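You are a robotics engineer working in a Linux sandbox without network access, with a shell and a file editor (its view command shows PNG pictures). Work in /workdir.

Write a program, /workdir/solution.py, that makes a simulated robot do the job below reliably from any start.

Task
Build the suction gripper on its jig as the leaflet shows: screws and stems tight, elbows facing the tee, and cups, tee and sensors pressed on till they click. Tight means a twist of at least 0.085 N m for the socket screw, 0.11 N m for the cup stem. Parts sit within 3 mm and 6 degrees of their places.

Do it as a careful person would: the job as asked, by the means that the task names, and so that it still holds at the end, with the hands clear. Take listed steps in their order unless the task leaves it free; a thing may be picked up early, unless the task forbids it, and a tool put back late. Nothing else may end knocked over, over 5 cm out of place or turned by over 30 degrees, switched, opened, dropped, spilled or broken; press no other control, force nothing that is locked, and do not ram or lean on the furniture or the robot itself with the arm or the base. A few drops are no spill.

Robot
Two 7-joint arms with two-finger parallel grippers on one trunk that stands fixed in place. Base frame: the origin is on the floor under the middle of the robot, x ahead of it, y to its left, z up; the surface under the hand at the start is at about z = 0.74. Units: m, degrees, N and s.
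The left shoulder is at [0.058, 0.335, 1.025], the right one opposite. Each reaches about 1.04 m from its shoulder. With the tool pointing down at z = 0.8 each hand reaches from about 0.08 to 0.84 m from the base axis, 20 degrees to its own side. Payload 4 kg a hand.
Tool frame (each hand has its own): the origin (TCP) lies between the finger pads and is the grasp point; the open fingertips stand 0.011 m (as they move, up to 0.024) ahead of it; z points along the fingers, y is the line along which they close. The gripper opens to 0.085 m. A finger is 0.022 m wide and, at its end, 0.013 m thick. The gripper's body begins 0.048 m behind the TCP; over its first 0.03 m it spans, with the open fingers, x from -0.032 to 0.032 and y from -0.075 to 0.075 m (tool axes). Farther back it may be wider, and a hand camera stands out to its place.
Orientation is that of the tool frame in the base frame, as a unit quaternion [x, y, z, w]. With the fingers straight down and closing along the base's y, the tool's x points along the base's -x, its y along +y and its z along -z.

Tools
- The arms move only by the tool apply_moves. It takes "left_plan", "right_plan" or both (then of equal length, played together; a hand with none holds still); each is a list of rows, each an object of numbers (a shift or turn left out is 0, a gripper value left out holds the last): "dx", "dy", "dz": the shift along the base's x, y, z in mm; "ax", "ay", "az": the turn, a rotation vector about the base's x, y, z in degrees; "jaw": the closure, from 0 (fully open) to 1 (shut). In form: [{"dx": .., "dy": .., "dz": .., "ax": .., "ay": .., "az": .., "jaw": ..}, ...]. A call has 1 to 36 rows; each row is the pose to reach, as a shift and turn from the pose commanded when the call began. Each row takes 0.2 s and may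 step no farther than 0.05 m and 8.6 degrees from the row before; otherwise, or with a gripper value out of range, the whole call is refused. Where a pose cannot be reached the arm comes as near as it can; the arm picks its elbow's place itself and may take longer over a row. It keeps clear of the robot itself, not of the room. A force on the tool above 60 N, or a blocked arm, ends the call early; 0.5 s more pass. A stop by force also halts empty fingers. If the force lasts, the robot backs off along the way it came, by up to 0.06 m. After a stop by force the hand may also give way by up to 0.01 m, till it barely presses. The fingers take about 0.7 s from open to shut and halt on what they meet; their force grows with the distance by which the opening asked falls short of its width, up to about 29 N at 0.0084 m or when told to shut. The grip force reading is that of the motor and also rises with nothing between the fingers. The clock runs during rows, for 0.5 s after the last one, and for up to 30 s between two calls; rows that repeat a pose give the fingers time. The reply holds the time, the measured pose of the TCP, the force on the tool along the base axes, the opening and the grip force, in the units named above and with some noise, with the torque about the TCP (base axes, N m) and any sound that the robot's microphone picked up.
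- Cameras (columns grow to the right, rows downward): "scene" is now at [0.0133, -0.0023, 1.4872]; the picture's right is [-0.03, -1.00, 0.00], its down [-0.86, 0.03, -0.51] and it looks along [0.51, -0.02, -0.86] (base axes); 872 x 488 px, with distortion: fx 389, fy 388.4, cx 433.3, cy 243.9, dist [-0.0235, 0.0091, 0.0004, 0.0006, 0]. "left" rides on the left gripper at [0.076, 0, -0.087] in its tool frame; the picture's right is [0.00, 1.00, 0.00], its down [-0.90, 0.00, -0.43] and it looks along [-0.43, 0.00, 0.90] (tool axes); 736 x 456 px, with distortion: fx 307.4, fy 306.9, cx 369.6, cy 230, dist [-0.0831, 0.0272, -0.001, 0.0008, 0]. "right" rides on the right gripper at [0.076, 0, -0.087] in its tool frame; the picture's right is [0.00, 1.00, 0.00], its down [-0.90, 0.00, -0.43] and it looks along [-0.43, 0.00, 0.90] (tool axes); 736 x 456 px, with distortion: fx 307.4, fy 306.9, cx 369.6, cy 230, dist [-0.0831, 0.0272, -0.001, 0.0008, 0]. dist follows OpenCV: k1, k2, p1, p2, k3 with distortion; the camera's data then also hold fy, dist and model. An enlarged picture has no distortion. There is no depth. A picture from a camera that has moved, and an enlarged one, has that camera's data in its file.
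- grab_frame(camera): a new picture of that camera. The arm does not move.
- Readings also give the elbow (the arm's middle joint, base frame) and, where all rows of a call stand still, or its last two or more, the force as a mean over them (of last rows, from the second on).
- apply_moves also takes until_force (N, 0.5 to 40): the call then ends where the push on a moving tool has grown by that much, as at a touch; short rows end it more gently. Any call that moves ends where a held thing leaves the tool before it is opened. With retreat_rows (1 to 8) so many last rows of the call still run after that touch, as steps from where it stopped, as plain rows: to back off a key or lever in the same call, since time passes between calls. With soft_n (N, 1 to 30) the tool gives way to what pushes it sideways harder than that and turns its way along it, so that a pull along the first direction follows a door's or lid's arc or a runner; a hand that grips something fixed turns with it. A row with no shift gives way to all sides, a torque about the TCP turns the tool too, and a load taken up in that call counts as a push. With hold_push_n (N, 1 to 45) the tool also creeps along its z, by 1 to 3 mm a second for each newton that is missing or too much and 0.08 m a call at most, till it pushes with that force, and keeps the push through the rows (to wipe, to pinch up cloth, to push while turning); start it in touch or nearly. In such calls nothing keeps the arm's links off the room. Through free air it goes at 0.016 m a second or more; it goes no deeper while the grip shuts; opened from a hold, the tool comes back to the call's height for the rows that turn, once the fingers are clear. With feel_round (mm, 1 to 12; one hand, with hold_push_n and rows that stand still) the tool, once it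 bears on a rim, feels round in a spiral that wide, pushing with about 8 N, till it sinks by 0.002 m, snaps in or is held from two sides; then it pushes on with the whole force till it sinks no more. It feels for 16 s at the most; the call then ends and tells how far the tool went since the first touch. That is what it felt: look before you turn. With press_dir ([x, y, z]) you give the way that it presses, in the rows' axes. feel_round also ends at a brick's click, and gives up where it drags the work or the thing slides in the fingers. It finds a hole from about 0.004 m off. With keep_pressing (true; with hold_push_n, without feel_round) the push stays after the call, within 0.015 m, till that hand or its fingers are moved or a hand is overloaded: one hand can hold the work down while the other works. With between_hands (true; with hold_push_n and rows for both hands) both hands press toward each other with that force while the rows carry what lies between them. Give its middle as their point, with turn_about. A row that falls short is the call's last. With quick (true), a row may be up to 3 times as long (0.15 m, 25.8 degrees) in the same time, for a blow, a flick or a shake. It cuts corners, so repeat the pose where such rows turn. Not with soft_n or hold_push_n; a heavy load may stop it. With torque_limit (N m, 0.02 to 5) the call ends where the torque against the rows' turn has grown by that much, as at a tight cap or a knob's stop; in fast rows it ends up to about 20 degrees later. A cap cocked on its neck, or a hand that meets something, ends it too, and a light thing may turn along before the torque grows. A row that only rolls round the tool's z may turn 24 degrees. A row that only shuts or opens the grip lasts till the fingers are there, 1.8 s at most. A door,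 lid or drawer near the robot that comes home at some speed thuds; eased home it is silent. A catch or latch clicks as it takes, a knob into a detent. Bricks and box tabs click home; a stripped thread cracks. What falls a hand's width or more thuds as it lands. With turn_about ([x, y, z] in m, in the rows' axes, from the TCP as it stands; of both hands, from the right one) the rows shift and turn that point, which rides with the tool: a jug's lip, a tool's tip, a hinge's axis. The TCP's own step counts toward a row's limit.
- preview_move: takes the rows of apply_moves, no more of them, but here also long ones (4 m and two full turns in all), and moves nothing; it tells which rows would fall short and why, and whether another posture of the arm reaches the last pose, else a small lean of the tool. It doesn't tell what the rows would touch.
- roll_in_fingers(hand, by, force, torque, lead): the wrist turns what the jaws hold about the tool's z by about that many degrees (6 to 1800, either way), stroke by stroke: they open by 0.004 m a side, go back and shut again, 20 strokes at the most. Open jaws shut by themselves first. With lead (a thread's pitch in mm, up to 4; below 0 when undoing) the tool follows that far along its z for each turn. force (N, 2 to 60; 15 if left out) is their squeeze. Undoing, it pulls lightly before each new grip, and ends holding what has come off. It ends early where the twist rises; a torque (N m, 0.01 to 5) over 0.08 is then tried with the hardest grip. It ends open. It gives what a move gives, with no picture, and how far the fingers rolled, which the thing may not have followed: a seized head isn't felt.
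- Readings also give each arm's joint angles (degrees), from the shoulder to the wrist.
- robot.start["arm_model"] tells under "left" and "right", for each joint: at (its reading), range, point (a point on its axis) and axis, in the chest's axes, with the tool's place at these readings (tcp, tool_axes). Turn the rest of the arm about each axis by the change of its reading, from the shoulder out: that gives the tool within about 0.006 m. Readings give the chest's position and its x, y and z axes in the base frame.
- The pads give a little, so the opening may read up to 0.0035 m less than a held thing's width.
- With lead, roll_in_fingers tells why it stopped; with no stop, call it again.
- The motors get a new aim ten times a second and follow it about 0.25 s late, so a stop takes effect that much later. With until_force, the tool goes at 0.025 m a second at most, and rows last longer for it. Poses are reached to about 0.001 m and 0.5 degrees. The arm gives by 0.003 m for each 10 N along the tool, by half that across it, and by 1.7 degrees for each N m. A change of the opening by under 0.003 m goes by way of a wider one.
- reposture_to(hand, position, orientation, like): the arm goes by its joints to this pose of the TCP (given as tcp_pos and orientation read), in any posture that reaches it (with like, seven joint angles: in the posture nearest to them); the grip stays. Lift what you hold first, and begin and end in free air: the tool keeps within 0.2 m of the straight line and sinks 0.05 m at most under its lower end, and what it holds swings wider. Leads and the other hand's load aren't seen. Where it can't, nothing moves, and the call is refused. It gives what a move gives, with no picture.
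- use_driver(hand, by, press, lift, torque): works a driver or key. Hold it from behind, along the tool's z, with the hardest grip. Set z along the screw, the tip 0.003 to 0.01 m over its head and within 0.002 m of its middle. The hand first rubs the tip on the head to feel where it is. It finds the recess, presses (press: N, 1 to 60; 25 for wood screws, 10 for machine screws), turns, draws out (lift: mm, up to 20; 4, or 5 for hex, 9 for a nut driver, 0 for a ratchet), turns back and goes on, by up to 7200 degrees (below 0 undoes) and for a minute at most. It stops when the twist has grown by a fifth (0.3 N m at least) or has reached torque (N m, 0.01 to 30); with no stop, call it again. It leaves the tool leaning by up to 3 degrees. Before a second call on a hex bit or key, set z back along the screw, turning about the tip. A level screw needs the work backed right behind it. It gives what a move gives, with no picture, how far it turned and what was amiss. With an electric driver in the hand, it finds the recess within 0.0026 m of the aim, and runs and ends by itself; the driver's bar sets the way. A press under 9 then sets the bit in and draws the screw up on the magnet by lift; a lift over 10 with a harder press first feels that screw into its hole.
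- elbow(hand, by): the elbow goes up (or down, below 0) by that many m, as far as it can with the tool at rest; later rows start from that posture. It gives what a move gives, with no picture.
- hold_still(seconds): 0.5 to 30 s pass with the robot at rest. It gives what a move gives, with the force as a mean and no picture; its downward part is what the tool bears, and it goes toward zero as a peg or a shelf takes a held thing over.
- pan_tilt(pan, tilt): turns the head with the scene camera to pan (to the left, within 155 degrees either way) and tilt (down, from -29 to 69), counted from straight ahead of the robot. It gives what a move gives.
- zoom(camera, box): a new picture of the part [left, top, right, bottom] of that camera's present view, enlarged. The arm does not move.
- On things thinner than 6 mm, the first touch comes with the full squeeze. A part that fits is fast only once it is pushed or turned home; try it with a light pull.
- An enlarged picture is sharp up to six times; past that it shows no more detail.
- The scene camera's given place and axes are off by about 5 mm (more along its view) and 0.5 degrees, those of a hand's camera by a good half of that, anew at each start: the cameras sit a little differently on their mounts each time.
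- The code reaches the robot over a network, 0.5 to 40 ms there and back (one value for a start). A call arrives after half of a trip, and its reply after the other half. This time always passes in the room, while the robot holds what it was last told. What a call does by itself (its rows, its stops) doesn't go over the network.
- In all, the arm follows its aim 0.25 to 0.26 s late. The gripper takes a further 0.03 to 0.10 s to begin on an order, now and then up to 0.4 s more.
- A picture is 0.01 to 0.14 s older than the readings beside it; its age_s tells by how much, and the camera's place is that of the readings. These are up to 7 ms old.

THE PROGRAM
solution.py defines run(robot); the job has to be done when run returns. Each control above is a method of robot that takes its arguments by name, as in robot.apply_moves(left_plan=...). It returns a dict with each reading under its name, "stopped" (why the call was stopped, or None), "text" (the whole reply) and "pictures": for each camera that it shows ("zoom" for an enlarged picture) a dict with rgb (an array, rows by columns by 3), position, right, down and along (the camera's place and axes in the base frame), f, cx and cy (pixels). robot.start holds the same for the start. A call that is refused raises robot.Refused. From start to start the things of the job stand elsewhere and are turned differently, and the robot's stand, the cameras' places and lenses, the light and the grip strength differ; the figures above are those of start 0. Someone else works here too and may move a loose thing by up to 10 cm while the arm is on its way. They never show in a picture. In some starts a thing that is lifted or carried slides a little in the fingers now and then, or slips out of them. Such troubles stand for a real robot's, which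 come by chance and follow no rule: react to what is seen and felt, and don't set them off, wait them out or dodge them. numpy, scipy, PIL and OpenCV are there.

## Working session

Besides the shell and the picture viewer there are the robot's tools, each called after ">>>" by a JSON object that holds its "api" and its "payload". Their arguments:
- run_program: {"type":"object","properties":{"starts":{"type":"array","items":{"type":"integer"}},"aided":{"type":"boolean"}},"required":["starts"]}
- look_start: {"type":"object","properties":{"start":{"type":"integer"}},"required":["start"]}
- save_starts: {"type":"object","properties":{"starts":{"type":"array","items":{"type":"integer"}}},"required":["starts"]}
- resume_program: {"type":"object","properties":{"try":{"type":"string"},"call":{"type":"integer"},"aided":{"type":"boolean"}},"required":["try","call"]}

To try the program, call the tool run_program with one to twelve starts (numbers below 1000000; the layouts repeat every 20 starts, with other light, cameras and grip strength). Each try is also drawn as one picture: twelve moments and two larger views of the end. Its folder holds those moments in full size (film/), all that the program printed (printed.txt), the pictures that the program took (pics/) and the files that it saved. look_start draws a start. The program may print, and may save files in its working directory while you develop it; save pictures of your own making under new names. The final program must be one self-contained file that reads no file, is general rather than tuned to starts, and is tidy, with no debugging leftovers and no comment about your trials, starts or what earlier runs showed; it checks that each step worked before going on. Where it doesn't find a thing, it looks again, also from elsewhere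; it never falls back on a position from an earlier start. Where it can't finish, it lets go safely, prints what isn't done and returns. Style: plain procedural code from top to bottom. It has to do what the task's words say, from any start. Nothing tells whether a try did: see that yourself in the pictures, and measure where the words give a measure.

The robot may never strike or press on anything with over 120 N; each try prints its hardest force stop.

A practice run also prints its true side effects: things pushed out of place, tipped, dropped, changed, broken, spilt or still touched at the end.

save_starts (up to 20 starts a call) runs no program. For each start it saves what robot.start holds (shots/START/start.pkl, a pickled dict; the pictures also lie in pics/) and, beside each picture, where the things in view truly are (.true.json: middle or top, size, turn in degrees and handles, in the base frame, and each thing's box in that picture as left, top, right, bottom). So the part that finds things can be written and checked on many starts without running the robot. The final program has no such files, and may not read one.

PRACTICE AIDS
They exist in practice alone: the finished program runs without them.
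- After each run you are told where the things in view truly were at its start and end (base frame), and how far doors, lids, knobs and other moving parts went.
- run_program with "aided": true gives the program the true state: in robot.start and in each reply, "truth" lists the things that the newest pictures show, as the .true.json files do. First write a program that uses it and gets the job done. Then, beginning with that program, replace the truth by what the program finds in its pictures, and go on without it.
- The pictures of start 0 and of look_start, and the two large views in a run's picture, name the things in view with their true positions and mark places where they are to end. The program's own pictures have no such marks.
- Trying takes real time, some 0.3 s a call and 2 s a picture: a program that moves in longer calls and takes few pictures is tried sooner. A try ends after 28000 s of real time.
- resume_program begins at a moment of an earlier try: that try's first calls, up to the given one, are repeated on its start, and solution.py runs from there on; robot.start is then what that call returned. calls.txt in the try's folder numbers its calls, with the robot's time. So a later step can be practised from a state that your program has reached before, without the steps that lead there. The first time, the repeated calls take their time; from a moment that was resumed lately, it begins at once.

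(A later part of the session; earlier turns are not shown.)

```bash
cd /workdir; wc -l src/*.py dev/hooks.py; cat src/a_geometry.py src/b_parts.py
```

```text
  223 src/a_geometry.py
  177 src/b_parts.py
  178 src/c_vision.py
  270 src/d_arms.py
  296 src/e_survey.py
  167 src/f_grips.py
  241 src/g_handling.py
  290 src/h_building.py
   63 src/z_run.py
   83 dev/hooks.py
 1988 total
"""Builds the suction gripper on its jig, in the order of the leaflet.

Lengths are in mm, angles in degrees, and a pose is a 4 x 4 matrix in the base frame.
A part's own frame has its origin in the middle of its foot and z up, as it sits when built in.
"""
import collections
import functools
import itertools

import cv2
import numpy as np
from scipy import ndimage
from scipy.spatial.transform import Rotation

inv = np.linalg.inv
norm = np.linalg.norm


# ---------------------------------------------------------------- poses

def pose(x=0.0, y=0.0, z=0.0, yaw=0.0, pitch=0.0, roll=0.0):
    result = np.eye(4)
    result[:3, :3] = Rotation.from_euler("ZYX", [yaw, pitch, roll], degrees=True).as_matrix()
    result[:3, 3] = x, y, z
    return result


def nudged(start, shift=(0, 0, 0), turn=(0, 0, 0)):
    """The pose shifted, and turned about its own origin, both along the outer axes."""
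    result = start.copy()
    result[:3, :3] = Rotation.from_rotvec(np.radians(turn)).as_matrix() @ start[:3, :3]
    result[:3, 3] += shift
    return result


def at_height(start, z):
    return nudged(start, (0, 0, z - start[2, 3]))


def turn_between(start, end):
    return np.degrees(Rotation.from_matrix(end[:3, :3] @ start[:3, :3].T).as_rotvec())


def carried(frame, points):
    return np.asarray(points, float) @ frame[:3, :3].T + frame[:3, 3]


def unit(vectors):
    return vectors / np.maximum(norm(vectors, axis=-1, keepdims=True), 1e-9)


def heading(vector):
    return np.degrees(np.arctan2(vector[1], vector[0]))


def angle_between(a, b):
    return np.degrees(np.arccos(np.clip(unit(np.asarray(a, float)) @ unit(np.asarray(b, float)), -1, 1)))


def lean(frame):
    return angle_between(frame[:3, 2], (0, 0, 1))


def wrapped(angle, period=360.0):
    return (angle + period / 2) % period - period / 2


# ---------------------------------------------------------------- shapes
# A shape is a set of convex bodies: "planes" bound them, "skin" holds points on them
# (place, normal, colour) and "edges" holds points on their edges (place, direction,
# the normals of the two faces, and whether the edge shows only as an outline).

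SIDES = 20
PLAIN, DARK, RED, GREEN, BLUE, BRASS, ORANGE = range(7)
NOTHING = dict(planes=np.zeros((0, SIDES + 2, 4)), edges=np.zeros((0, 13)), skin=np.zeros((0, 7)),
               corners=np.zeros((0, 3)))


def spaced(a, b, step):
    count = max(int(norm(np.subtract(b, a)) / step + 0.5), 1)
    return a + np.outer((np.arange(count) + 0.5) / count, np.subtract(b, a))


def around(count, radius, z):
    angles = np.arange(count) * 2 * np.pi / count
    return np.c_[radius * np.cos(angles), radius * np.sin(angles), np.full(count, z)]


def rows_of(*columns):
    count = max(len(column) for column in columns if np.ndim(column) == 2)
    return np.hstack([np.broadcast_to(column, (count, np.shape(column)[-1])) for column in columns])


def bounds(lower, upper):
    sides = unit(np.cross(np.roll(lower, -1, 0) - lower, upper - lower))
    planes = np.vstack([np.c_[sides, (sides * lower).sum(1)], [0, 0, -1, -lower[0, 2]], [0, 0, 1, upper[0, 2]]])
    return np.pad(planes, ((0, SIDES - len(lower)), (0, 0)), mode="edge")


def prism(lower, upper, colour=PLAIN, step=None):
    """The body between two level polygons."""
    planes = bounds(lower, upper)
    step = step or np.clip(np.ptp(np.vstack([lower, upper]), axis=0).max() / 50, 0.8, 4.0)
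    edges, skin = [], []
    for i in range(len(lower)):
        j = (i + 1) % len(lower)
        for a, b, other in ((lower[i], lower[j], (0, 0, -1)), (upper[i], upper[j], (0, 0, 1)),
                            (lower[j], upper[j], planes[j, :3])):
            edges.append(rows_of(spaced(a, b, step), unit(b - a), planes[i, :3], other, [0]))
        for a, b in zip(spaced(lower[i], lower[j], 4 * step), spaced(upper[i], upper[j], 4 * step)):
            skin.append(rows_of(spaced(a, b, 4 * step), planes[i, :3], [colour]))
            for rim, level, facing in ((a, lower, -1), (b, upper, 1)):
                skin.append(rows_of([0.7 * rim + 0.3 * level.mean(0)], (0, 0, facing), [colour]))
    return dict(planes=planes[None], edges=np.vstack(edges), skin=np.vstack(skin), corners=np.vstack([lower, upper]))


def box(x0, x1, y0, y1, z0, z1, colour=PLAIN, step=None):
    corners = np.array([[x0, y0], [x1, y0], [x1, y1], [x0, y1]], float)
    return prism(rows_of(corners, [z0]), rows_of(corners, [z1]), colour, step)


def turned(*profile, step=0.8):
    """A round body from its profile, foot first: (radius, height), with a colour wherever a new one begins."""
    points = np.array([point[:2] for point in profile], float)
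    normals = np.vstack([(0, -1), unit(np.diff(points, axis=0))[:, ::-1] * (1, -1), (0, 1)])
    planes, edges, skin, corners, colour = [], [], [], [], PLAIN
    for i, (radius, z) in enumerate(points):
        count = int(2 * np.pi * radius / step)
        soft = normals[i] @ normals[i + 1] > 0.5 and not (i and len(profile[i]) > 2)
        colour = profile[i][2] if len(profile[i]) > 2 else colour
        edges.append(rows_of(around(count, radius, z), np.cross((0, 0, 1), around(count, 1, 0)),
                             around(count, *normals[i]), around(count, *normals[i + 1]), [soft]))
        corners.append(around(8, radius, z))
        if i in (0, len(points) - 1):
            skin.append(rows_of(around(12, 0.8 * radius, z), (0, 0, 1 if i else -1), [colour]))
        if i + 1 < len(points) and points[i + 1, 1] > z:
            planes.append(bounds(around(SIDES, radius, z), around(SIDES, *points[i + 1])))
            faces = around(96, *normals[i + 1])[1::2]
            slope = unit(points[i + 1] - points[i])
            for point in spaced(points[i], points[i + 1], step):
                edges.append(rows_of(around(48, *point), around(48, *slope), faces, np.roll(faces, 1, 0), [1]))
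            for point in spaced(points[i], points[i + 1], 4 * step):
                skin.append(rows_of(around(12, *point), around(12, *normals[i + 1]), [colour]))
    return dict(planes=np.array(planes), edges=np.vstack(edges), skin=np.vstack(skin), corners=np.vstack(corners))


def circle(x, y, z, radius, facing=1, step=1.0):
    """The rim of a hole, or a mark, on a face that looks up (1) or down (-1)."""
    count = int(2 * np.pi * radius / step)
    return dict(NOTHING, edges=rows_of(around(count, radius, z) + (x, y, 0), np.cross((0, 0, 1), around(count, 1, 0)),
                                       (0, 0, facing), (0, 0, facing), [0]))


def lines(facing, step, *ends):
    """Straight marks that show from the side that they face."""
    return dict(NOTHING, edges=np.vstack([rows_of(spaced(a, b, step), unit(np.subtract(b, a)), facing, facing, [0])
                                          for a, b in ends]))


def joined(*shapes):
    return {key: np.concatenate([shape[key] for shape in (NOTHING, *shapes)]) for key in NOTHING}


def placed(shape, frame):
    turn, shift = frame[:3, :3].T, frame[:3, 3]
    normals = shape["planes"][..., :3] @ turn
    edges, skin = shape["edges"], shape["skin"]
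    return dict(planes=np.dstack([normals, shape["planes"][..., 3] + normals @ shift]),
                edges=np.c_[edges[:, :3] @ turn + shift, (edges[:, 3:12].reshape(-1, 3) @ turn).reshape(-1, 9),
                            edges[:, 12]],
                skin=np.c_[skin[:, :3] @ turn + shift, skin[:, 3:6] @ turn, skin[:, 6]],
                corners=shape["corners"] @ turn + shift)


def in_sight(points, eye, planes):
    """Tells for each point whether no body stands between it and the eye."""
    if not len(planes) or not len(points):
        return np.ones(len(points), bool)
    flat = planes.reshape(-1, 4).astype(np.float32)
    at_point = points.astype(np.float32) @ flat[:, :3].T - flat[:, 3] + 0.2
    at_eye = flat[:, :3] @ eye.astype(np.float32) - flat[:, 3]
    fall = at_point - at_eye
    crossing = at_point / np.where(fall == 0, np.float32(1e-6), fall)
    shape = (len(points), *planes.shape[:2])
    enters = np.where(fall > 0, crossing, np.float32(0)).reshape(shape).max(2)
    leaves = np.where(fall <= 0, crossing, np.float32(1)).reshape(shape).min(2)
    return ~(np.maximum(enters, 0) < np.minimum(leaves, 1)).any(1)


def outline(shape, frame, eye, screen=NOTHING, most=500):
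    """The shape's edges that the eye can see when it stands at this pose, in the shape's frame."""
    edges = shape["edges"]
    own_eye = carried(inv(frame), eye)
    ray = own_eye - edges[:, :3]
    first, second = (ray * edges[:, 6:9]).sum(1) > 0, (ray * edges[:, 9:12]).sum(1) > 0
    edges = thinned(edges[np.where(edges[:, 12] > 0, first ^ second, first | second)], most)
    edges = edges[in_sight(edges[:, :3], own_eye, shape["planes"])]
    return edges[in_sight(carried(frame, edges[:, :3]), eye, screen["planes"]), :6]


def thinned(rows, most):
    return rows if len(rows) <= most else rows[np.linspace(0, len(rows) - 1, most).astype(int)]


def gaps(points, planes):
    """How far each point is from the bodies at least; below 0 where it is inside one."""
    result = np.full(len(points), np.inf)
    points = np.asarray(points, np.float32).T
    for body in planes.astype(np.float32):
        result = np.minimum(result, (body[:, :3] @ points - body[:, 3:]).max(0))
    return result


def middle(shape):
    return (shape["edges"][:, :3].min(0) + shape["edges"][:, :3].max(0)) / 2


def grid(radius, step):
    """Level shifts that fill a disc."""
    ticks = np.arange(-int(radius / step), int(radius / step) + 1) * step
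    shifts = np.array(np.meshgrid(ticks, ticks, [0.0])).reshape(3, -1).T
    return shifts[norm(shifts, axis=1) <= radius]



# ---------------------------------------------------------------- the parts and the bench

def both(make):
    return joined(make(-1), make(1))


def sideways(shape, z, yaw=0):
    return placed(shape, pose(z=z, yaw=yaw, pitch=90))


TRAY_SLOTS = {"dowel 1": (-82.5, -54, 5), "dowel 2": (-27.5, -54, 5), "screw 1": (-82.5, 0, 5), "screw 2": (-82.5, 54, 5),
              "stem 1": (-27.5, 0, 7), "stem 2": (-27.5, 54, 7), "sensor 1": (27.5, 0, 7), "sensor 2": (27.5, 54, 7),
              "tee": (82, -40, 7, 90), "key": (88, 56, 14)}

SHAPES = dict(
    block=joined(box(-26, 26, -22, 22, 0, 40), circle(0, 0, 0, 10.3, -1),
                 both(lambda s: joined(circle(18 * s, 0, 40, 3.3), circle(0, 14 * s, 40, 4.4)))),
    dowel=joined(turned((2.9, 0), (3.9, 1.4), (3.9, 22.6), (2.9, 24)),
                 circle(0, 0, 0, 2.9, -1, 0.5), circle(0, 0, 24, 2.9, 1, 0.5)),
    bar=joined(box(-100, 100, -21.8, 21.8, 0, 8, RED, 0.8),
               *(circle(s * x, s * y, 8, r, 1, 1.5) for s in (-1, 1) for x, y, r in
                 ((18, 0, 3.5), (0, 14, 4.4), (55, 0, 4.28), (55, 0, 7.8), (87, 0, 4.28))), circle(0, 0, 8, 4.28, 1, 1.5)),
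    screw=joined(turned((2.4, 0, DARK), (2.9, 0.8), (2.9, 14), (4.8, 14), (4.8, 19.7), (4.5, 20)),
                 circle(0, 0, 20, 3.1, 1, 0.8)),
    stem=joined(turned((2.8, 0), (4, 1.2), (4, 8)), prism(around(6, 9.75, 8), around(6, 9.75, 20)),
                turned((4.44, 20), (4.44, 48.5), (3.3, 50)), circle(0, 0, 50, 2.9, 1, 0.6)),
    elbow=joined(turned((8.4, 0, DARK), (8.85, 0.5), (8.85, 12.6), (8.5, 13)), circle(0, 0, 13, 4.9), circle(0, 0, 0, 4.9, -1),
                 sideways(turned((5.8, 6, DARK), (5.8, 19.5), (5.95, 19.7, BLUE), (5.95, 22.5)), 6.5)),
    spacer=joined(turned((7.6, 0, BRASS), (7.92, 0.5), (7.92, 9.5), (7.6, 10)), circle(0, 0, 10, 7.6), circle(0, 0, 0, 7.6, -1),
                  circle(0, 0, 10, 5.1), circle(0, 0, 0, 5.1, -1)),
    cup=turned((8, 0, GREEN), (8, 7.6), (7, 8), (9.4, 10.6), (7, 13.5), (10.75, 17.8)),
    tee=joined(turned((2.5, 0), (3.8, 1.2), (3.8, 8), (7, 8, DARK), (7, 35.3), (6.4, 36)), both(lambda s: sideways(
        turned((5.8, 4, DARK), (5.8, 11.9), (5.9, 12, BLUE), (5.9, 14), (3, 14, PLAIN), (3, 30.7)), 25.8, 90 + 90 * s))),
    sensor=turned((2.9, 0), (3.9, 1.2), (3.9, 7.4), (5.95, 7.4), (5.95, 40.8, ORANGE), (5.95, 52.4), (5.4, 53)),
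    jig=joined(box(-94.8, 94.8, -59.8, 59.8, 0, 15.6), turned((16, 15.6), (16, 41.6)), box(-8.5, 8.5, -5.8, 5.8, 42, 61.5)),
    tray=joined(box(-105, 105, -80, 80, 0, 14),
                *(circle(x, y, 14, 4.3, 1, 2) for x, y, *_ in TRAY_SLOTS.values())),
    key=joined(turned((9, 0), (9, 34), (4, 34), (4, 86), step=2), box(-12, 12, -40, 40, 85, 105)),
    rest=joined(box(-80, 80, -25, 25, 0, 4), both(lambda s: box(70 * s - 4, 70 * s + 4, -25, 25, 4, 16))),
    leaflet=placed(joined(box(0, 4, -210, 210, 0, 300), box(-0.6, 0, -177, -63, 31, 56, RED),
                          box(-0.3, 0, -174, -66, 9, 78, DARK)), pose(z=4, pitch=30)),
    neighbour=joined(box(-140, 60, -700, -440, 0, 14), box(60, 260, -700, -460, 0, 75)))

# grip: height of the fingertips over the foot; closings: the step between the directions to grip it from;
# period: the turn that leaves it the same; entry, seat: height of its foot over the table where it first meets
# its counterpart, and when home; inside: the depth at which it has found its way in;
# fallen, propped: how it may come to lie, flat or against something, as (tilt, turn about its own axis).
Part = collections.namedtuple("Part", "grip closings period entry seat inside fallen propped")


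def tilts(angles, spins=(0,)):
    return list(itertools.product(angles, spins))


ASLANT = (15, 30, 45, 60, 75, 105, 120, 135, 150, 165)
PARTS = dict(
    block=Part(22, 90, 180, 62, 42, 18, [(90, 0), (90, 90), (180, 0)], tilts((20, 45, 70, 110, 135, 160), (0, 90))),
    dowel=Part(14.5, 15, 15, 82, 70, 9, [(90, 0)], tilts(ASLANT[:5])),
    bar=Part(1.3, 180, 180, 94, 82, 10, [(7, 0)], tilts((14, 21, 28, 35)) + tilts((15, 30, 50, 70, 90), [90])),
    screw=Part(14.5, 15, 15, 90, 76, 5, [(82, 0), (180, 0)], tilts(ASLANT)),
    stem=Part(28, 15, 15, 90, 82.5, 1.8, [(90, 30), (98, 30)], tilts(ASLANT, [30])),
    elbow=Part(1.5, 90, 360, 133, 102.5, 4, [(90, 90)], tilts((30, 60), (0, 90, 180)) + tilts([90], (45, 70, 135))),
    spacer=Part(1.5, 15, 15, 133, 115.5, 4, [(90, 0)], tilts((22, 45, 68))),
    cup=Part(3, 15, 15, 133, 125.5, 1.8, [(80, 0), (180, 0)], tilts((25, 50, 105, 130, 155))),
    tee=Part(21, 180, 180, 90, 82, 1.8, [(90, 90), (180, 0)], tilts((45, 70, 90, 110, 140), (50, 70, 90, 110, 130))),
    sensor=Part(34, 15, 15, 90, 82, 1.8, [(90, 0), (180, 0)], tilts(ASLANT)))
ROUND = ("dowel", "screw", "spacer", "cup", "sensor")
PINS = ("dowel", "screw", "stem", "tee", "sensor")
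CLICKING = ("cup", "tee", "sensor")
FASTENED = ("screw", "stem", *CLICKING)

# length: how far it screws in; strokes: the long turns that run it down; tight: the twist in N m that the job asks for.
Thread = collections.namedtuple("Thread", "length strokes tight")
THREADS = dict(screw=Thread(5.5, 6, 0.085), stem=Thread(3.7, 3, 0.11))

# The leaflet's steps: each part with its seat (x, y, turn) on the assembly.
STEPS = {"block": (0, 0, 0), "dowel 1": (0, -14, 0), "dowel 2": (0, 14, 0), "bar": (0, 0, 0),
         "screw 1": (-18, 0, 0), "screw 2": (18, 0, 0), "stem 1": (-55, 0, 0), "stem 2": (55, 0, 0),
         "elbow 1": (-55, 0, 0), "elbow 2": (55, 0, 180), "spacer 1": (-55, 0, 0), "spacer 2": (55, 0, 0),
         "cup 1": (-55, 0, 0), "cup 2": (55, 0, 0), "tee": (0, 0, 0), "sensor 1": (-87, 0, 0), "sensor 2": (87, 0, 0)}
LOOSE = ("bar", "block", "cup 1", "cup 2", "elbow 1", "elbow 2", "spacer 1", "spacer 2")
TABLE = 740.0

STATE = {}
THINGS = {}
BODIES = {}
LAST_SEEN = {}
BUILT = []
FLAWS = []


def kind_of(name):
    return name.split()[0]


def put(name, frame):
    """Notes where a thing is."""
    body = placed(SHAPES[kind_of(name)], frame)
    centre = carried(frame, middle(SHAPES[kind_of(name)]))
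    THINGS[name], LAST_SEEN[name] = frame, centre
    BODIES[name] = dict(body, centre=centre, radius=norm(body["corners"] - centre, axis=1).max())


def forget(name):
    THINGS.pop(name, None)
    BODIES.pop(name, None)


def seat_of(name, height=0.0):
    """The part's pose when it is built in, or that far over it."""
    x, y, yaw = STEPS[name]
    return STATE["assembly"] @ pose(x, y, PARTS[kind_of(name)].seat + height, yaw)


def note_assembly(frame):
    """Notes where the spigot is and how the parts on it are turned."""
    STATE["assembly"] = pose(*frame[:2, 3], TABLE, heading(frame[:3, 0]))
    put("jig", pose(*frame[:2, 3], TABLE, heading(THINGS["jig"][:3, 0])))
    for name in BUILT:
        put(name, seat_of(name))


def others(point, radius, without=()):
    """The bodies of the things near a point, to hide what lies behind them."""
    return dict(NOTHING, planes=np.concatenate([NOTHING["planes"]] + [
        body["planes"] for name, body in BODIES.items()
        if name not in without and norm(body["centre"] - point) < radius + body["radius"]]))


def distance(shape, frame, body):
    points = carried(frame, thinned(shape["edges"], 700)[:, :3])
    return min(gaps(points, body["planes"]).min(),
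               gaps(carried(inv(frame), thinned(body["edges"], 500)[:, :3]), shape["planes"]).min())


def clearance(shape, frame, without=(), enough=12.0):
    """How near the shape at this pose comes to the table or to a thing on it, up to enough."""
    bodies = [body for name, body in BODIES.items() if name not in without]
    rough = gaps(carried(inv(frame), [body["centre"] for body in bodies]), shape["planes"])
    least = min(carried(frame, shape["corners"])[:, 2].min() - TABLE, enough)
    for body, apart in zip(bodies, rough):
        if apart - body["radius"] < least:
            least = min(least, distance(shape, frame, body))
    return least


def resting(kind, point, yaw=0, tilt=0, spin=0):
    """The part's pose when it lies like that with its middle over a point of a level surface."""
    frame = pose(yaw=yaw, pitch=tilt) @ pose(yaw=spin)
    centre = carried(frame, middle(SHAPES[kind]))
    return nudged(frame, np.subtract(point, (*centre[:2], carried(frame, SHAPES[kind]["corners"])[:, 2].min())))


def ways_to_rest(kind, attitudes, step):
    """The part's poses on a level surface in these attitudes, turned every way, with its middle over the origin."""
    upright = 1 if kind in ROUND else 60 if kind == "stem" else PARTS[kind].period
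    return [resting(kind, (0, 0, 0), yaw, tilt, spin) for tilt, spin in attitudes
            for yaw in np.arange(0, 360 if tilt % 180 else upright, step)]


def free_places(kind, points):
    """The places over and under these points where such a part may have come to rest."""
    points = points * (1, 1, 0) + (0, 0, TABLE)
    planes = others(points.mean(0), np.ptp(points, axis=0).max() + 100)["planes"]
    places = [points[gaps(points + (0, 0, 5), planes) > 0.5]] + [points + (0, 0, 16)] * (kind == "bar")
    for name, height in (("jig", 16), ("tray", 14), ("rest", 4), ("block", 40), ("bar", 8)):
        if name in THINGS:
            flat = points + (0, 0, THINGS[name][2, 3] + height - TABLE)
            borne = gaps(flat - (0, 0, 2), BODIES[name]["planes"]) < 0
            places.append(flat[borne & (gaps(flat + (0, 0, 5), planes) > 0.5)])
    for name, slot in TRAY_SLOTS.items():
        place = carried(THINGS["tray"], [slot[:3]])
        if kind_of(name) == kind and name not in THINGS and norm((points - place)[:, :2], axis=1).min() < 5:
            places.append(place + grid(2, 1))
    return np.vstack(places)
```

```bash
cd /workdir; cat src/c_vision.py src/d_arms.py
```

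```text
# ---------------------------------------------------------------- finding shapes in pictures

HUES = {RED: (5, 20, 0.4), GREEN: (140, 40, 0.3), BLUE: (213, 25, 0.42), BRASS: (40, 35, 0.2), ORANGE: (26, 18, 0.45)}


def project(picture, points):
    local = carried(inv(picture["camera"]), points)
    return local[..., :2] / np.maximum(local[..., 2:], 1.0) * picture["f"] + picture["centre"]


def sampled(image, pixels, border=cv2.BORDER_CONSTANT):
    pixels = np.clip(pixels, -9999, 9999).astype(np.float32)
    return cv2.remap(image, pixels[..., 0], pixels[..., 1], cv2.INTER_LINEAR, borderMode=border)


def pixels_per_mm(picture, point):
    return picture["f"] / max(carried(inv(picture["camera"]), point)[2], 1.0)


def drawn(picture, edges, frame):
    """Where these edges fall in the picture, and their directions there."""
    pixels = project(picture, carried(frame, edges[:, :3]))
    return pixels, unit(project(picture, carried(frame, edges[:, :3] + 0.1 * edges[:, 3:6])) - pixels)


def within(picture, pixels, margin=4):
    return ((pixels > margin) & (pixels < np.array(picture["rgb"].shape[1::-1]) - margin)).all(-1)


def tones(picture):
    if "tones" not in picture:
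        picture["tones"] = cv2.GaussianBlur(np.sqrt(picture["rgb"].astype(np.float32) + 4), (0, 0), 1.0)
    return picture["tones"]


def edge_field(picture):
    """For each pixel, the doubled direction of the edge there, weak ones counting almost as strong ones."""
    if "field" not in picture:
        across, along = (cv2.Sobel(tones(picture), cv2.CV_32F, *order) / 8 for order in ((1, 0), (0, 1)))
        field = np.dstack([(across ** 2 - along ** 2).sum(2), 2 * (across * along).sum(2)])
        strength = np.sqrt(norm(field, axis=2, keepdims=True)) + 1e-6
        picture["field"] = field / (strength * (strength + 0.25))
    return picture["field"]


def colour_map(picture, colour):
    """How well each pixel fits that colour, from 0 to 1."""
    if colour not in picture:
        smooth = cv2.GaussianBlur(picture["rgb"].astype(np.float32) / 255, (0, 0), 0.8)
        hue, saturation, value = cv2.split(cv2.cvtColor(smooth, cv2.COLOR_RGB2HSV))
        if colour == DARK:
            match = np.clip((0.55 - value / np.percentile(value, 75)) / 0.15, 0, 1)
        else:
            wanted, width, least = HUES[colour]
            match = np.clip(2 - 2 * abs(wrapped(hue - wanted)) / width, 0, 1) * np.clip((saturation - least) / 0.15, 0, 1)
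        picture[colour] = match.astype(np.float32)
    return picture[colour]


def searched(picture, shape, guesses, shifts, step, screen=NOTHING):
    """How well the shape fits the picture at each shift (rows) of each guess (columns)."""
    eye, view = picture["camera"][:3, 3], inv(picture["camera"])
    centre = carried(guesses[0], middle(shape))
    blur = max(0.5 * step * pixels_per_mm(picture, centre + shifts.mean(0)), 0.7)
    field = cv2.GaussianBlur(edge_field(picture), (0, 0), blur) * np.float32(np.hypot(1, blur / 2))
    cells = np.unique(np.round((shifts - shifts.mean(0)) / (0.25 * norm(centre + shifts.mean(0) - eye))),
                      axis=0, return_inverse=True)[1].ravel()
    scores = np.zeros((len(shifts), len(guesses)))
    for cell in range(cells.max() + 1):
        mean = shifts[cells == cell].mean(0)
        moves = ((shifts[cells == cell] - mean) @ view[:3, :3].T).astype(np.float32)[:, None]

        def swept(points):
            local = carried(view @ frame, points).astype(np.float32) + moves
            return local[..., :2] * (np.float32(picture["f"]) / np.maximum(local[..., 2:], 1)) + picture["centre"]

        for i, guess in enumerate(guesses):
            frame = nudged(guess, mean)
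            edges = outline(shape, frame, eye, screen, 140)
            pixels, directions = drawn(picture, edges, frame)
            edges, directions = edges[within(picture, pixels, -20)], directions[within(picture, pixels, -20)]
            if len(edges) < 10:
                continue
            doubled = np.c_[directions[:, 1] ** 2 - directions[:, 0] ** 2, -2 * directions[:, 0] * directions[:, 1]]
            score = (sampled(field, swept(edges[:, :3])) * doubled).sum((1, 2)) / max(len(edges), 30)
            skin = coloured_skin(shape, frame, eye, screen)
            matches = [sampled(colour_map(picture, colour), swept(skin[skin[:, 6] == colour, :3])).mean(1)
                       for colour in np.unique(skin[:, 6])]
            fit = np.mean(matches, 0) if matches else float((shape["skin"][:, 6] == PLAIN).all())
            scores[cells == cell, i] = score * (0.25 + 0.75 * fit)
    return scores


def coloured_skin(shape, frame, eye, screen):
    own_eye = carried(inv(frame), eye)
    skin = shape["skin"][shape["skin"][:, 6] != PLAIN]
    skin = thinned(skin[(unit(own_eye - skin[:, :3]) * skin[:, 3:6]).sum(1) > 0.25], 60)
    skin = skin[in_sight(skin[:, :3], own_eye, shape["planes"])]
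    return skin[in_sight(carried(frame, skin[:, :3]), eye, screen["planes"])]


def best_of(scores, guesses, shifts):
    shift, guess = np.unravel_index(scores.argmax(), scores.shape)
    return nudged(guesses[guess], shifts[shift]), scores.max()


def peaks(scores, guesses, shifts, apart, count):
    """The best few poses with their scores, no two of them on one level nearer to each other than apart."""
    for _ in range(count):
        yield best_of(scores, guesses, shifts)
        offsets = shifts - shifts[scores.max(1).argmax()]
        scores[(norm(offsets, axis=1) < apart) & (abs(offsets[:, 2]) < 3)] = 0


def best_match(picture, shape, guesses, shifts, step, screen=NOTHING):
    return best_of(searched(picture, shape, guesses, shifts, step, screen), guesses, shifts)


def edge_offsets(picture, pixels, directions, reach):
    """How far beside each pixel the picture has an edge of that direction, and whether it has one."""
    normals = directions[:, ::-1] * (1, -1)
    steps = np.arange(-reach - 2, reach + 2.01, 0.5)
    line = pixels[:, None] + steps[None, :, None] * normals[:, None]
    profile = sum(sampled(tones(picture), line + aside * directions[:, None], cv2.BORDER_REPLICATE)
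                  for aside in (-3, -1.5, 0, 1.5, 3)) / 5
    slope = 2 * norm(ndimage.gaussian_filter1d(profile, 1.2, axis=1, order=1, mode="nearest"), axis=2)
    before, here, after = slope[:, 3:-5], slope[:, 4:-4], slope[:, 5:-3]
    merit = np.where((here >= before) & (here >= after) & (here > 0.07), here / (here + 0.3), 0)
    best = np.argmax(merit * np.exp(-(steps[4:-4] / reach) ** 2), axis=1)
    rows = np.arange(len(pixels))
    before, here, after = before[rows, best], here[rows, best], after[rows, best]
    offsets = steps[4:-4][best] + 0.25 * (before - after) / np.minimum(before - 2 * here + after, -1e-6)
    return offsets, normals, merit[rows, best] * within(picture, pixels)


def fitted(pictures, shape, guess, slack, screen=NOTHING, reach=2.0, prior=None):
    """Moves the shape from the guess on to the edges in the pictures.

    slack holds how far it may be from the prior: three shifts and three turns along the outer axes.
    Gives the pose, and the share of the shape's visible edges that the pictures bear out.
    """
    prior = guess if prior is None else prior
    slack = np.maximum(np.array(slack, float), 1e-3)
    frame, share = guess, 0.0
    for stage in (1.0, 0.6, 0.35, 0.15, 0.0):
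        rows, wants, merits, widths = [], [], [], []
        for picture in pictures:
            edges = outline(shape, frame, picture["camera"][:3, 3], screen, 900)
            pixels, directions = drawn(picture, edges, frame)
            shown = within(picture, pixels)
            if shown.sum() < 6:
                continue
            edges, pixels, directions = edges[shown], pixels[shown], directions[shown]
            points = carried(frame, edges[:, :3])
            scale = pixels_per_mm(picture, points.mean(0))
            width = max(stage * reach * scale, 0.45 * scale, 2.0)
            offsets, normals, merit = edge_offsets(picture, pixels, directions, np.ceil(width))
            pull = np.stack([((project(picture, points + axis * 0.01) - pixels) * normals).sum(1) * 100
                             for axis in np.eye(3)], 1)
            rows.append(np.c_[pull, np.radians(np.cross(points - frame[:3, 3], pull))])
            wants.append(offsets)
            merits.append(merit)
            widths.append(np.full(len(merit), width))
        if not rows:
            return guess, 0.0
        rows, wants, merits, widths = (np.concatenate(item) for item in (rows, wants, merits, widths))
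        astray = np.r_[frame[:3, 3] - prior[:3, 3], turn_between(prior, frame)]
        step = np.zeros(6)
        for _ in range(8):
            weights = merits / (1 + (3 * (wants - rows @ step) / widths) ** 2) ** 2 / widths ** 2
            weights *= min(1.0, 150 / len(weights))
            step = np.linalg.solve(rows.T * weights @ rows + np.diag(slack ** -2),
                                   rows.T * weights @ wants - astray / slack ** 2)
        frame = nudged(frame, step[:3], step[3:])
        share = float(np.mean(np.minimum(merits * 2.5, 1) * (np.abs(wants - rows @ step) < widths - 0.9)))
    return frame, share


# ---------------------------------------------------------------- the arms

HANDS = ("left", "right")
SIDE = dict(left=1, right=-1)
OTHER = dict(left="right", right="left")
WIDE = 85.0
TRAVEL = 965.0
AIMS = {}


def act(control, **arguments):
    reply = getattr(STATE["robot"], control)(**arguments)
    if "left_tcp_pos" in reply:
        STATE["reading"] = reply
    for line in reply["text"].splitlines():
        if "heard" in line and ("snap" in line or "click" in line):
            STATE["clicked"] = True
    return reply


def reading(hand, name):
    return np.array(STATE["reading"][f"{hand}_{name}"], float)


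def measured(hand):
    result = pose(*reading(hand, "tcp_pos") * 1000)
    result[:3, :3] = Rotation.from_quat(reading(hand, "orientation")).as_matrix()
    return result


def note_aim(hand, aim=None, doubt=None):
    """Keeps track of the pose last commanded, which lies nearer to the truth than a reading does.

    After a stop it is only known from the readings; doubt is its variance in square mm.
    """
    now = measured(hand)
    if aim is None or norm(now[:3, 3] - aim[:3, 3]) > 5 or norm(turn_between(now, aim)) > 2:
        AIMS[hand] = now, 0.4
    else:
        doubt = AIMS[hand][1] if doubt is None else doubt
        gain = doubt / (doubt + 0.6)
        AIMS[hand] = nudged(aim, gain * (now[:3, 3] - aim[:3, 3])), doubt * (1 - gain)


def tool(hand):
    """The best estimate of the tool's pose."""
    aim, doubt = AIMS[hand]
    now = measured(hand)
    return nudged(now, (aim[:3, 3] - now[:3, 3]) * 0.4 / (doubt + 0.6))


def opening(hand):
    return float(reading(hand, "opening")) * 1000


def downward(x, y, z, yaw):
    return pose(x, y, z, yaw, 180)


def tool_yaw(frame):
    return heading(frame[:3, 1]) - 90


def tip(width):
    """How far the fingertips stand ahead of the tool's origin at this opening."""
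    return np.sqrt(57.15 ** 2 - (width / 2 - 5.9) ** 2) - 32.77


def rectangle(x, inner, outer, z):
    return np.array([[-x, inner, z], [x, inner, z], [x, outer, z], [-x, outer, z]], float)


@functools.lru_cache
def gripper(width):
    """The hand as a shape in its tool frame."""
    inner, end = width / 2, tip(width)
    finger = joined(box(-11, 11, inner, inner + 14, end - 8, end),
                    prism(rectangle(11, inner, inner + 36, end - 32), rectangle(11, inner, inner + 14, end - 8)),
                    prism(rectangle(20, inner, 79, -35), rectangle(20, inner, inner + 36, max(end - 31, -34))),
                    box(-20, 20, inner, 79, -48, -35))
    return joined(finger, placed(finger, pose(yaw=180)), box(-38, 38, -76, 76, -140, -48),
                  box(-55, -38, -40, 40, -140, -55), box(38, 100, -22, 22, -140, -82), box(-55, 55, -55, 55, -290, -140))


def fingers(width):
    """The two fingers alone, which is all of the hand that can hide things from its camera."""
    return dict(NOTHING, planes=gripper(round(width, 1))["planes"][:8])


def jaw(width):
    return float(np.clip((85.3 - width) / 85.7, 0, 1))


def posture(hand, goal, margin=8):
    """Joint angles that reach the pose with the elbow up and a little outward and a margin for the wrist, or None."""
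    model = STATE["robot"].start["arm_model"][hand]
    joints = np.array(model["point"]) * 1000
    upper, fore = norm(joints[3] - joints[1]), norm(joints[5] - joints[3])
    shoulder = joints[1] + np.array(STATE["robot"].start["chest position"]) * 1000
    span = goal[:3, 3] - goal[:3, 2] * norm(np.array(model["tcp"]) * 1000 - joints[5]) - shoulder
    if not abs(upper - fore) + 1 < norm(span) < upper + fore - 12:
        return None
    bend = 180 - np.degrees(np.arccos((upper ** 2 + fore ** 2 - span @ span) / (2 * upper * fore)))
    lift = np.degrees(np.arcsin(fore * np.sin(np.radians(bend)) / norm(span)))
    limits = np.array(model["range"]) + np.outer((4, 4, 4, 2, 4, 4, margin), (1, -1))
    for swivel in (20, 35, 5, 50, -10):
        arm = Rotation.from_euler("ZYZ", [heading(span), angle_between(span, (0, 0, 1)), -SIDE[hand] * swivel],
                                  degrees=True) * Rotation.from_euler("y", -lift, degrees=True)
        wrist = (arm * Rotation.from_euler("y", bend, degrees=True)).inv() * Rotation.from_matrix(goal[:3, :3])
        angles = np.r_[arm.as_euler("ZYZ", degrees=True), bend, wrist.as_euler("ZYZ", degrees=True) + (0, 0, 180)]
        angles = wrapped(angles * (-SIDE[hand], 1, SIDE[hand], 1, SIDE[hand], 1, SIDE[hand]))
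        if (angles > limits[:, 0]).all() and (angles < limits[:, 1]).all():
            return angles
    return None


def row(shift=(0, 0, 0), turn=(0, 0, 0), width=None):
    result = dict(zip(("dx", "dy", "dz", "ax", "ay", "az"), map(float, (*shift, *turn))))
    return result if width is None else dict(result, jaw=jaw(width))


def play(hand, rows, **options):
    reply = act("apply_moves", **{f"{hand}_plan": rows}, **options)
    last = [rows[-1][key] for key in ("dx", "dy", "dz", "ax", "ay", "az")]
    if reply["stopped"] or {"hold_push_n", "turn_about"} & set(options):
        note_aim(hand)
    elif any(last):
        note_aim(hand, nudged(AIMS[hand][0], last[:3], last[3:]))
    return reply


def route(start, goal, step=40.0, spin=0.0):
    """The poses on the straight way to the goal. A wide spin tells which way round to turn."""
    spin = spin + turn_between(nudged(start, turn=(0, 0, spin)), goal)[2] if abs(spin) > 90 else 0.0
    rest = turn_between(nudged(start, turn=(0, 0, spin)), goal)
    shift = goal[:3, 3] - start[:3, 3]
    count = int(max(norm(shift) / step, (abs(spin) + norm(rest)) / 8.2)) + 1
    return [nudged(nudged(start, turn=(0, 0, spin * part)), shift * part, rest * part)
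            for part in np.arange(1, count + 1) / count]


def follow(hand, poses, width=None, **options):
    """Moves the tool through the poses, and gives the last reply."""
    poses = list(poses)
    while True:
        start, rows = AIMS[hand][0], []
        while poses and len(rows) < 36 and norm(turn_between(start, poses[0])) < 170:
            frame = poses.pop(0)
            rows.append(row(frame[:3, 3] - start[:3, 3], turn_between(start, frame), width))
        reply = play(hand, rows, **options)
        if reply["stopped"] or not poses:
            return reply


def glide(hand, *stations, width=None, step=40.0, **options):
    """Moves the tool straight from station to station."""
    poses = []
    for start, goal in zip((AIMS[hand][0], *stations), stations):
        poses += route(start, goal, step) + [goal] * ("until_force" not in options)
    return follow(hand, poses, width, **options)


def arrived(hand, goal, shift=3.0, turn=2.0):
    return norm(tool(hand)[:3, 3] - goal[:3, 3]) < shift and norm(turn_between(tool(hand), goal)) < turn


def swing(hand, goal):
    """Goes through free air by the joints, which also brings the elbow back to its place."""
    angles = posture(hand, goal)
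    try:
        act("reposture_to", hand=hand, position=(goal[:3, 3] / 1000).tolist(),
            orientation=Rotation.from_matrix(goal[:3, :3]).as_quat().tolist(),
            **({} if angles is None else dict(like=angles.tolist())))
        note_aim(hand, goal, 0.0)
    except STATE["robot"].Refused:
        glide(hand, goal)


def aloft(hand, frame):
    """The pose at the height for travel, drawn in toward the robot as far as the arm's reach demands."""
    frame = at_height(frame, max(TRAVEL, frame[2, 3]))
    inward = unit(np.array([60, 335 * SIDE[hand], frame[2, 3]]) - frame[:3, 3])
    nearer = (nudged(frame, inward * step) for step in range(0, 91, 15))
    return next((near for near in nearer if posture(hand, near, 0) is not None), frame)


def rise(hand):
    if tool(hand)[2, 3] < TRAVEL - 10:
        glide(hand, aloft(hand, tool(hand)))


def park(hand):
    goal = downward(370, 450 * SIDE[hand], 980, 30 * SIDE[hand])
    if not arrived(hand, goal, 10, 10):
        rise(hand)
        swing(hand, goal)


def travel(hand, goal, width):
    """Brings the empty hand to a pose from above, with the other hand out of the way."""
    park(OTHER[hand])
    rise(hand)
    swing(hand, aloft(hand, goal))
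    glide(hand, goal, width=width)
    return arrived(hand, goal)


def set_opening(hand, width):
    """Opens or shuts the fingers; 0 gives the hardest grip."""
    play(hand, [row(width=width if width else -1)])
    return opening(hand)


# ---------------------------------------------------------------- the cameras

NOMINAL_MOUNT = pose(76, 0, -87, pitch=-25.52) @ pose(yaw=90)
MOUNTS = dict(left=NOMINAL_MOUNT, right=NOMINAL_MOUNT, scene=np.eye(4))
FINGER_MARKS = ((11, 1.52, -25, 11, 1.52, 4), (11, 6.55, -25, 11, 6.55, 4), (11, 1.5, -26.5, 11, 7, -26.5),
                (-11, 0, -20, -11, 0, 2), (-6, 0, 11, 6, 0, 11))


def camera_pose(data):
    result = np.eye(4)
    result[:3] = np.c_[data["right"], data["down"], data["along"], np.array(data["position"]) * 1000]
    return result


def photo(camera, point=None, span=None):
    """A picture without distortion; with a point, enlarged till it shows about span mm from top to bottom there."""
    lens = STATE["robot"].start["pictures"][camera]
    size = np.array(lens["rgb"].shape[1::-1], float)
    middle, half = size / 2, size / 2
    if point is not None:
        local = carried(inv(tool(camera) @ MOUNTS[camera] if camera in HANDS else camera_pose(lens)), point)
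        aside = local[:2] / local[2]
        half = size / 2 * np.clip(span / local[2] * lens["f"] / size[1], 1 / 6, 1)
        middle = aside * (1 + lens.get("dist", [0])[0] * min(aside @ aside, 1)) * lens["f"] + (lens["cx"], lens["cy"])
        middle = np.clip(middle, half, size - half)
    data = act("zoom", camera=camera, box=[*(middle - half).tolist(), *(middle + half).tolist()])["pictures"]["zoom"]
    picture = dict(rgb=np.asarray(data["rgb"]), f=data["f"], centre=np.array([data["cx"], data["cy"]]), source=camera)
    if camera not in HANDS:
        return dict(picture, camera=MOUNTS[camera] @ camera_pose(data))
    holder = camera_pose(data) @ inv(NOMINAL_MOUNT)
    holder = nudged(holder, (tool(camera)[:3, 3] - holder[:3, 3]) * 0.7, turn_between(holder, tool(camera)) / 2)
    return dict(picture, tool=holder, camera=holder @ MOUNTS[camera], opening=opening(camera))


def hiding(picture, point, without=(), radius=120):
    """What may stand in the way in this picture of the place."""
    near = others(point, radius, without)
    hand = picture["source"]
    return joined(near, placed(fingers(picture["opening"]), picture["tool"])) if hand in HANDS else near


def calibrate(hand):
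    """Finds where the hand's camera really sits, from the edges of the open fingers in its pictures."""
    inner = opening(hand) / 2
    marks = both(lambda s: lines((1, 0, -1), 1.0, *(((x0, s * (inner + y0), z0), (x1, s * (inner + y1), z1))
                 for x0, y0, z0, x1, y1, z1 in FINGER_MARKS)))
    lens = pose(*NOMINAL_MOUNT[:3, 3])
    marks = placed(marks, inv(lens))
    pictures = [dict(photo(hand, carried(tool(hand), (4, side * (inner + 3), -8)), 42), camera=NOMINAL_MOUNT)
                for side in (-1, 1)]
    shifts = np.vstack([grid(11, 0.8) + (0, 0, z) for z in np.arange(-14, 14.1, 0.8)])
    scores = sum(searched(picture, marks, [lens], shifts, 0.8) for picture in pictures)
    seen, share = fitted(pictures, marks, nudged(lens, shifts[scores.argmax()]), (4, 4, 4, 0.3, 0.3, 0.3),
                         reach=1.0, prior=lens)
    MOUNTS[hand] = lens @ inv(seen) @ NOMINAL_MOUNT
    return share
```

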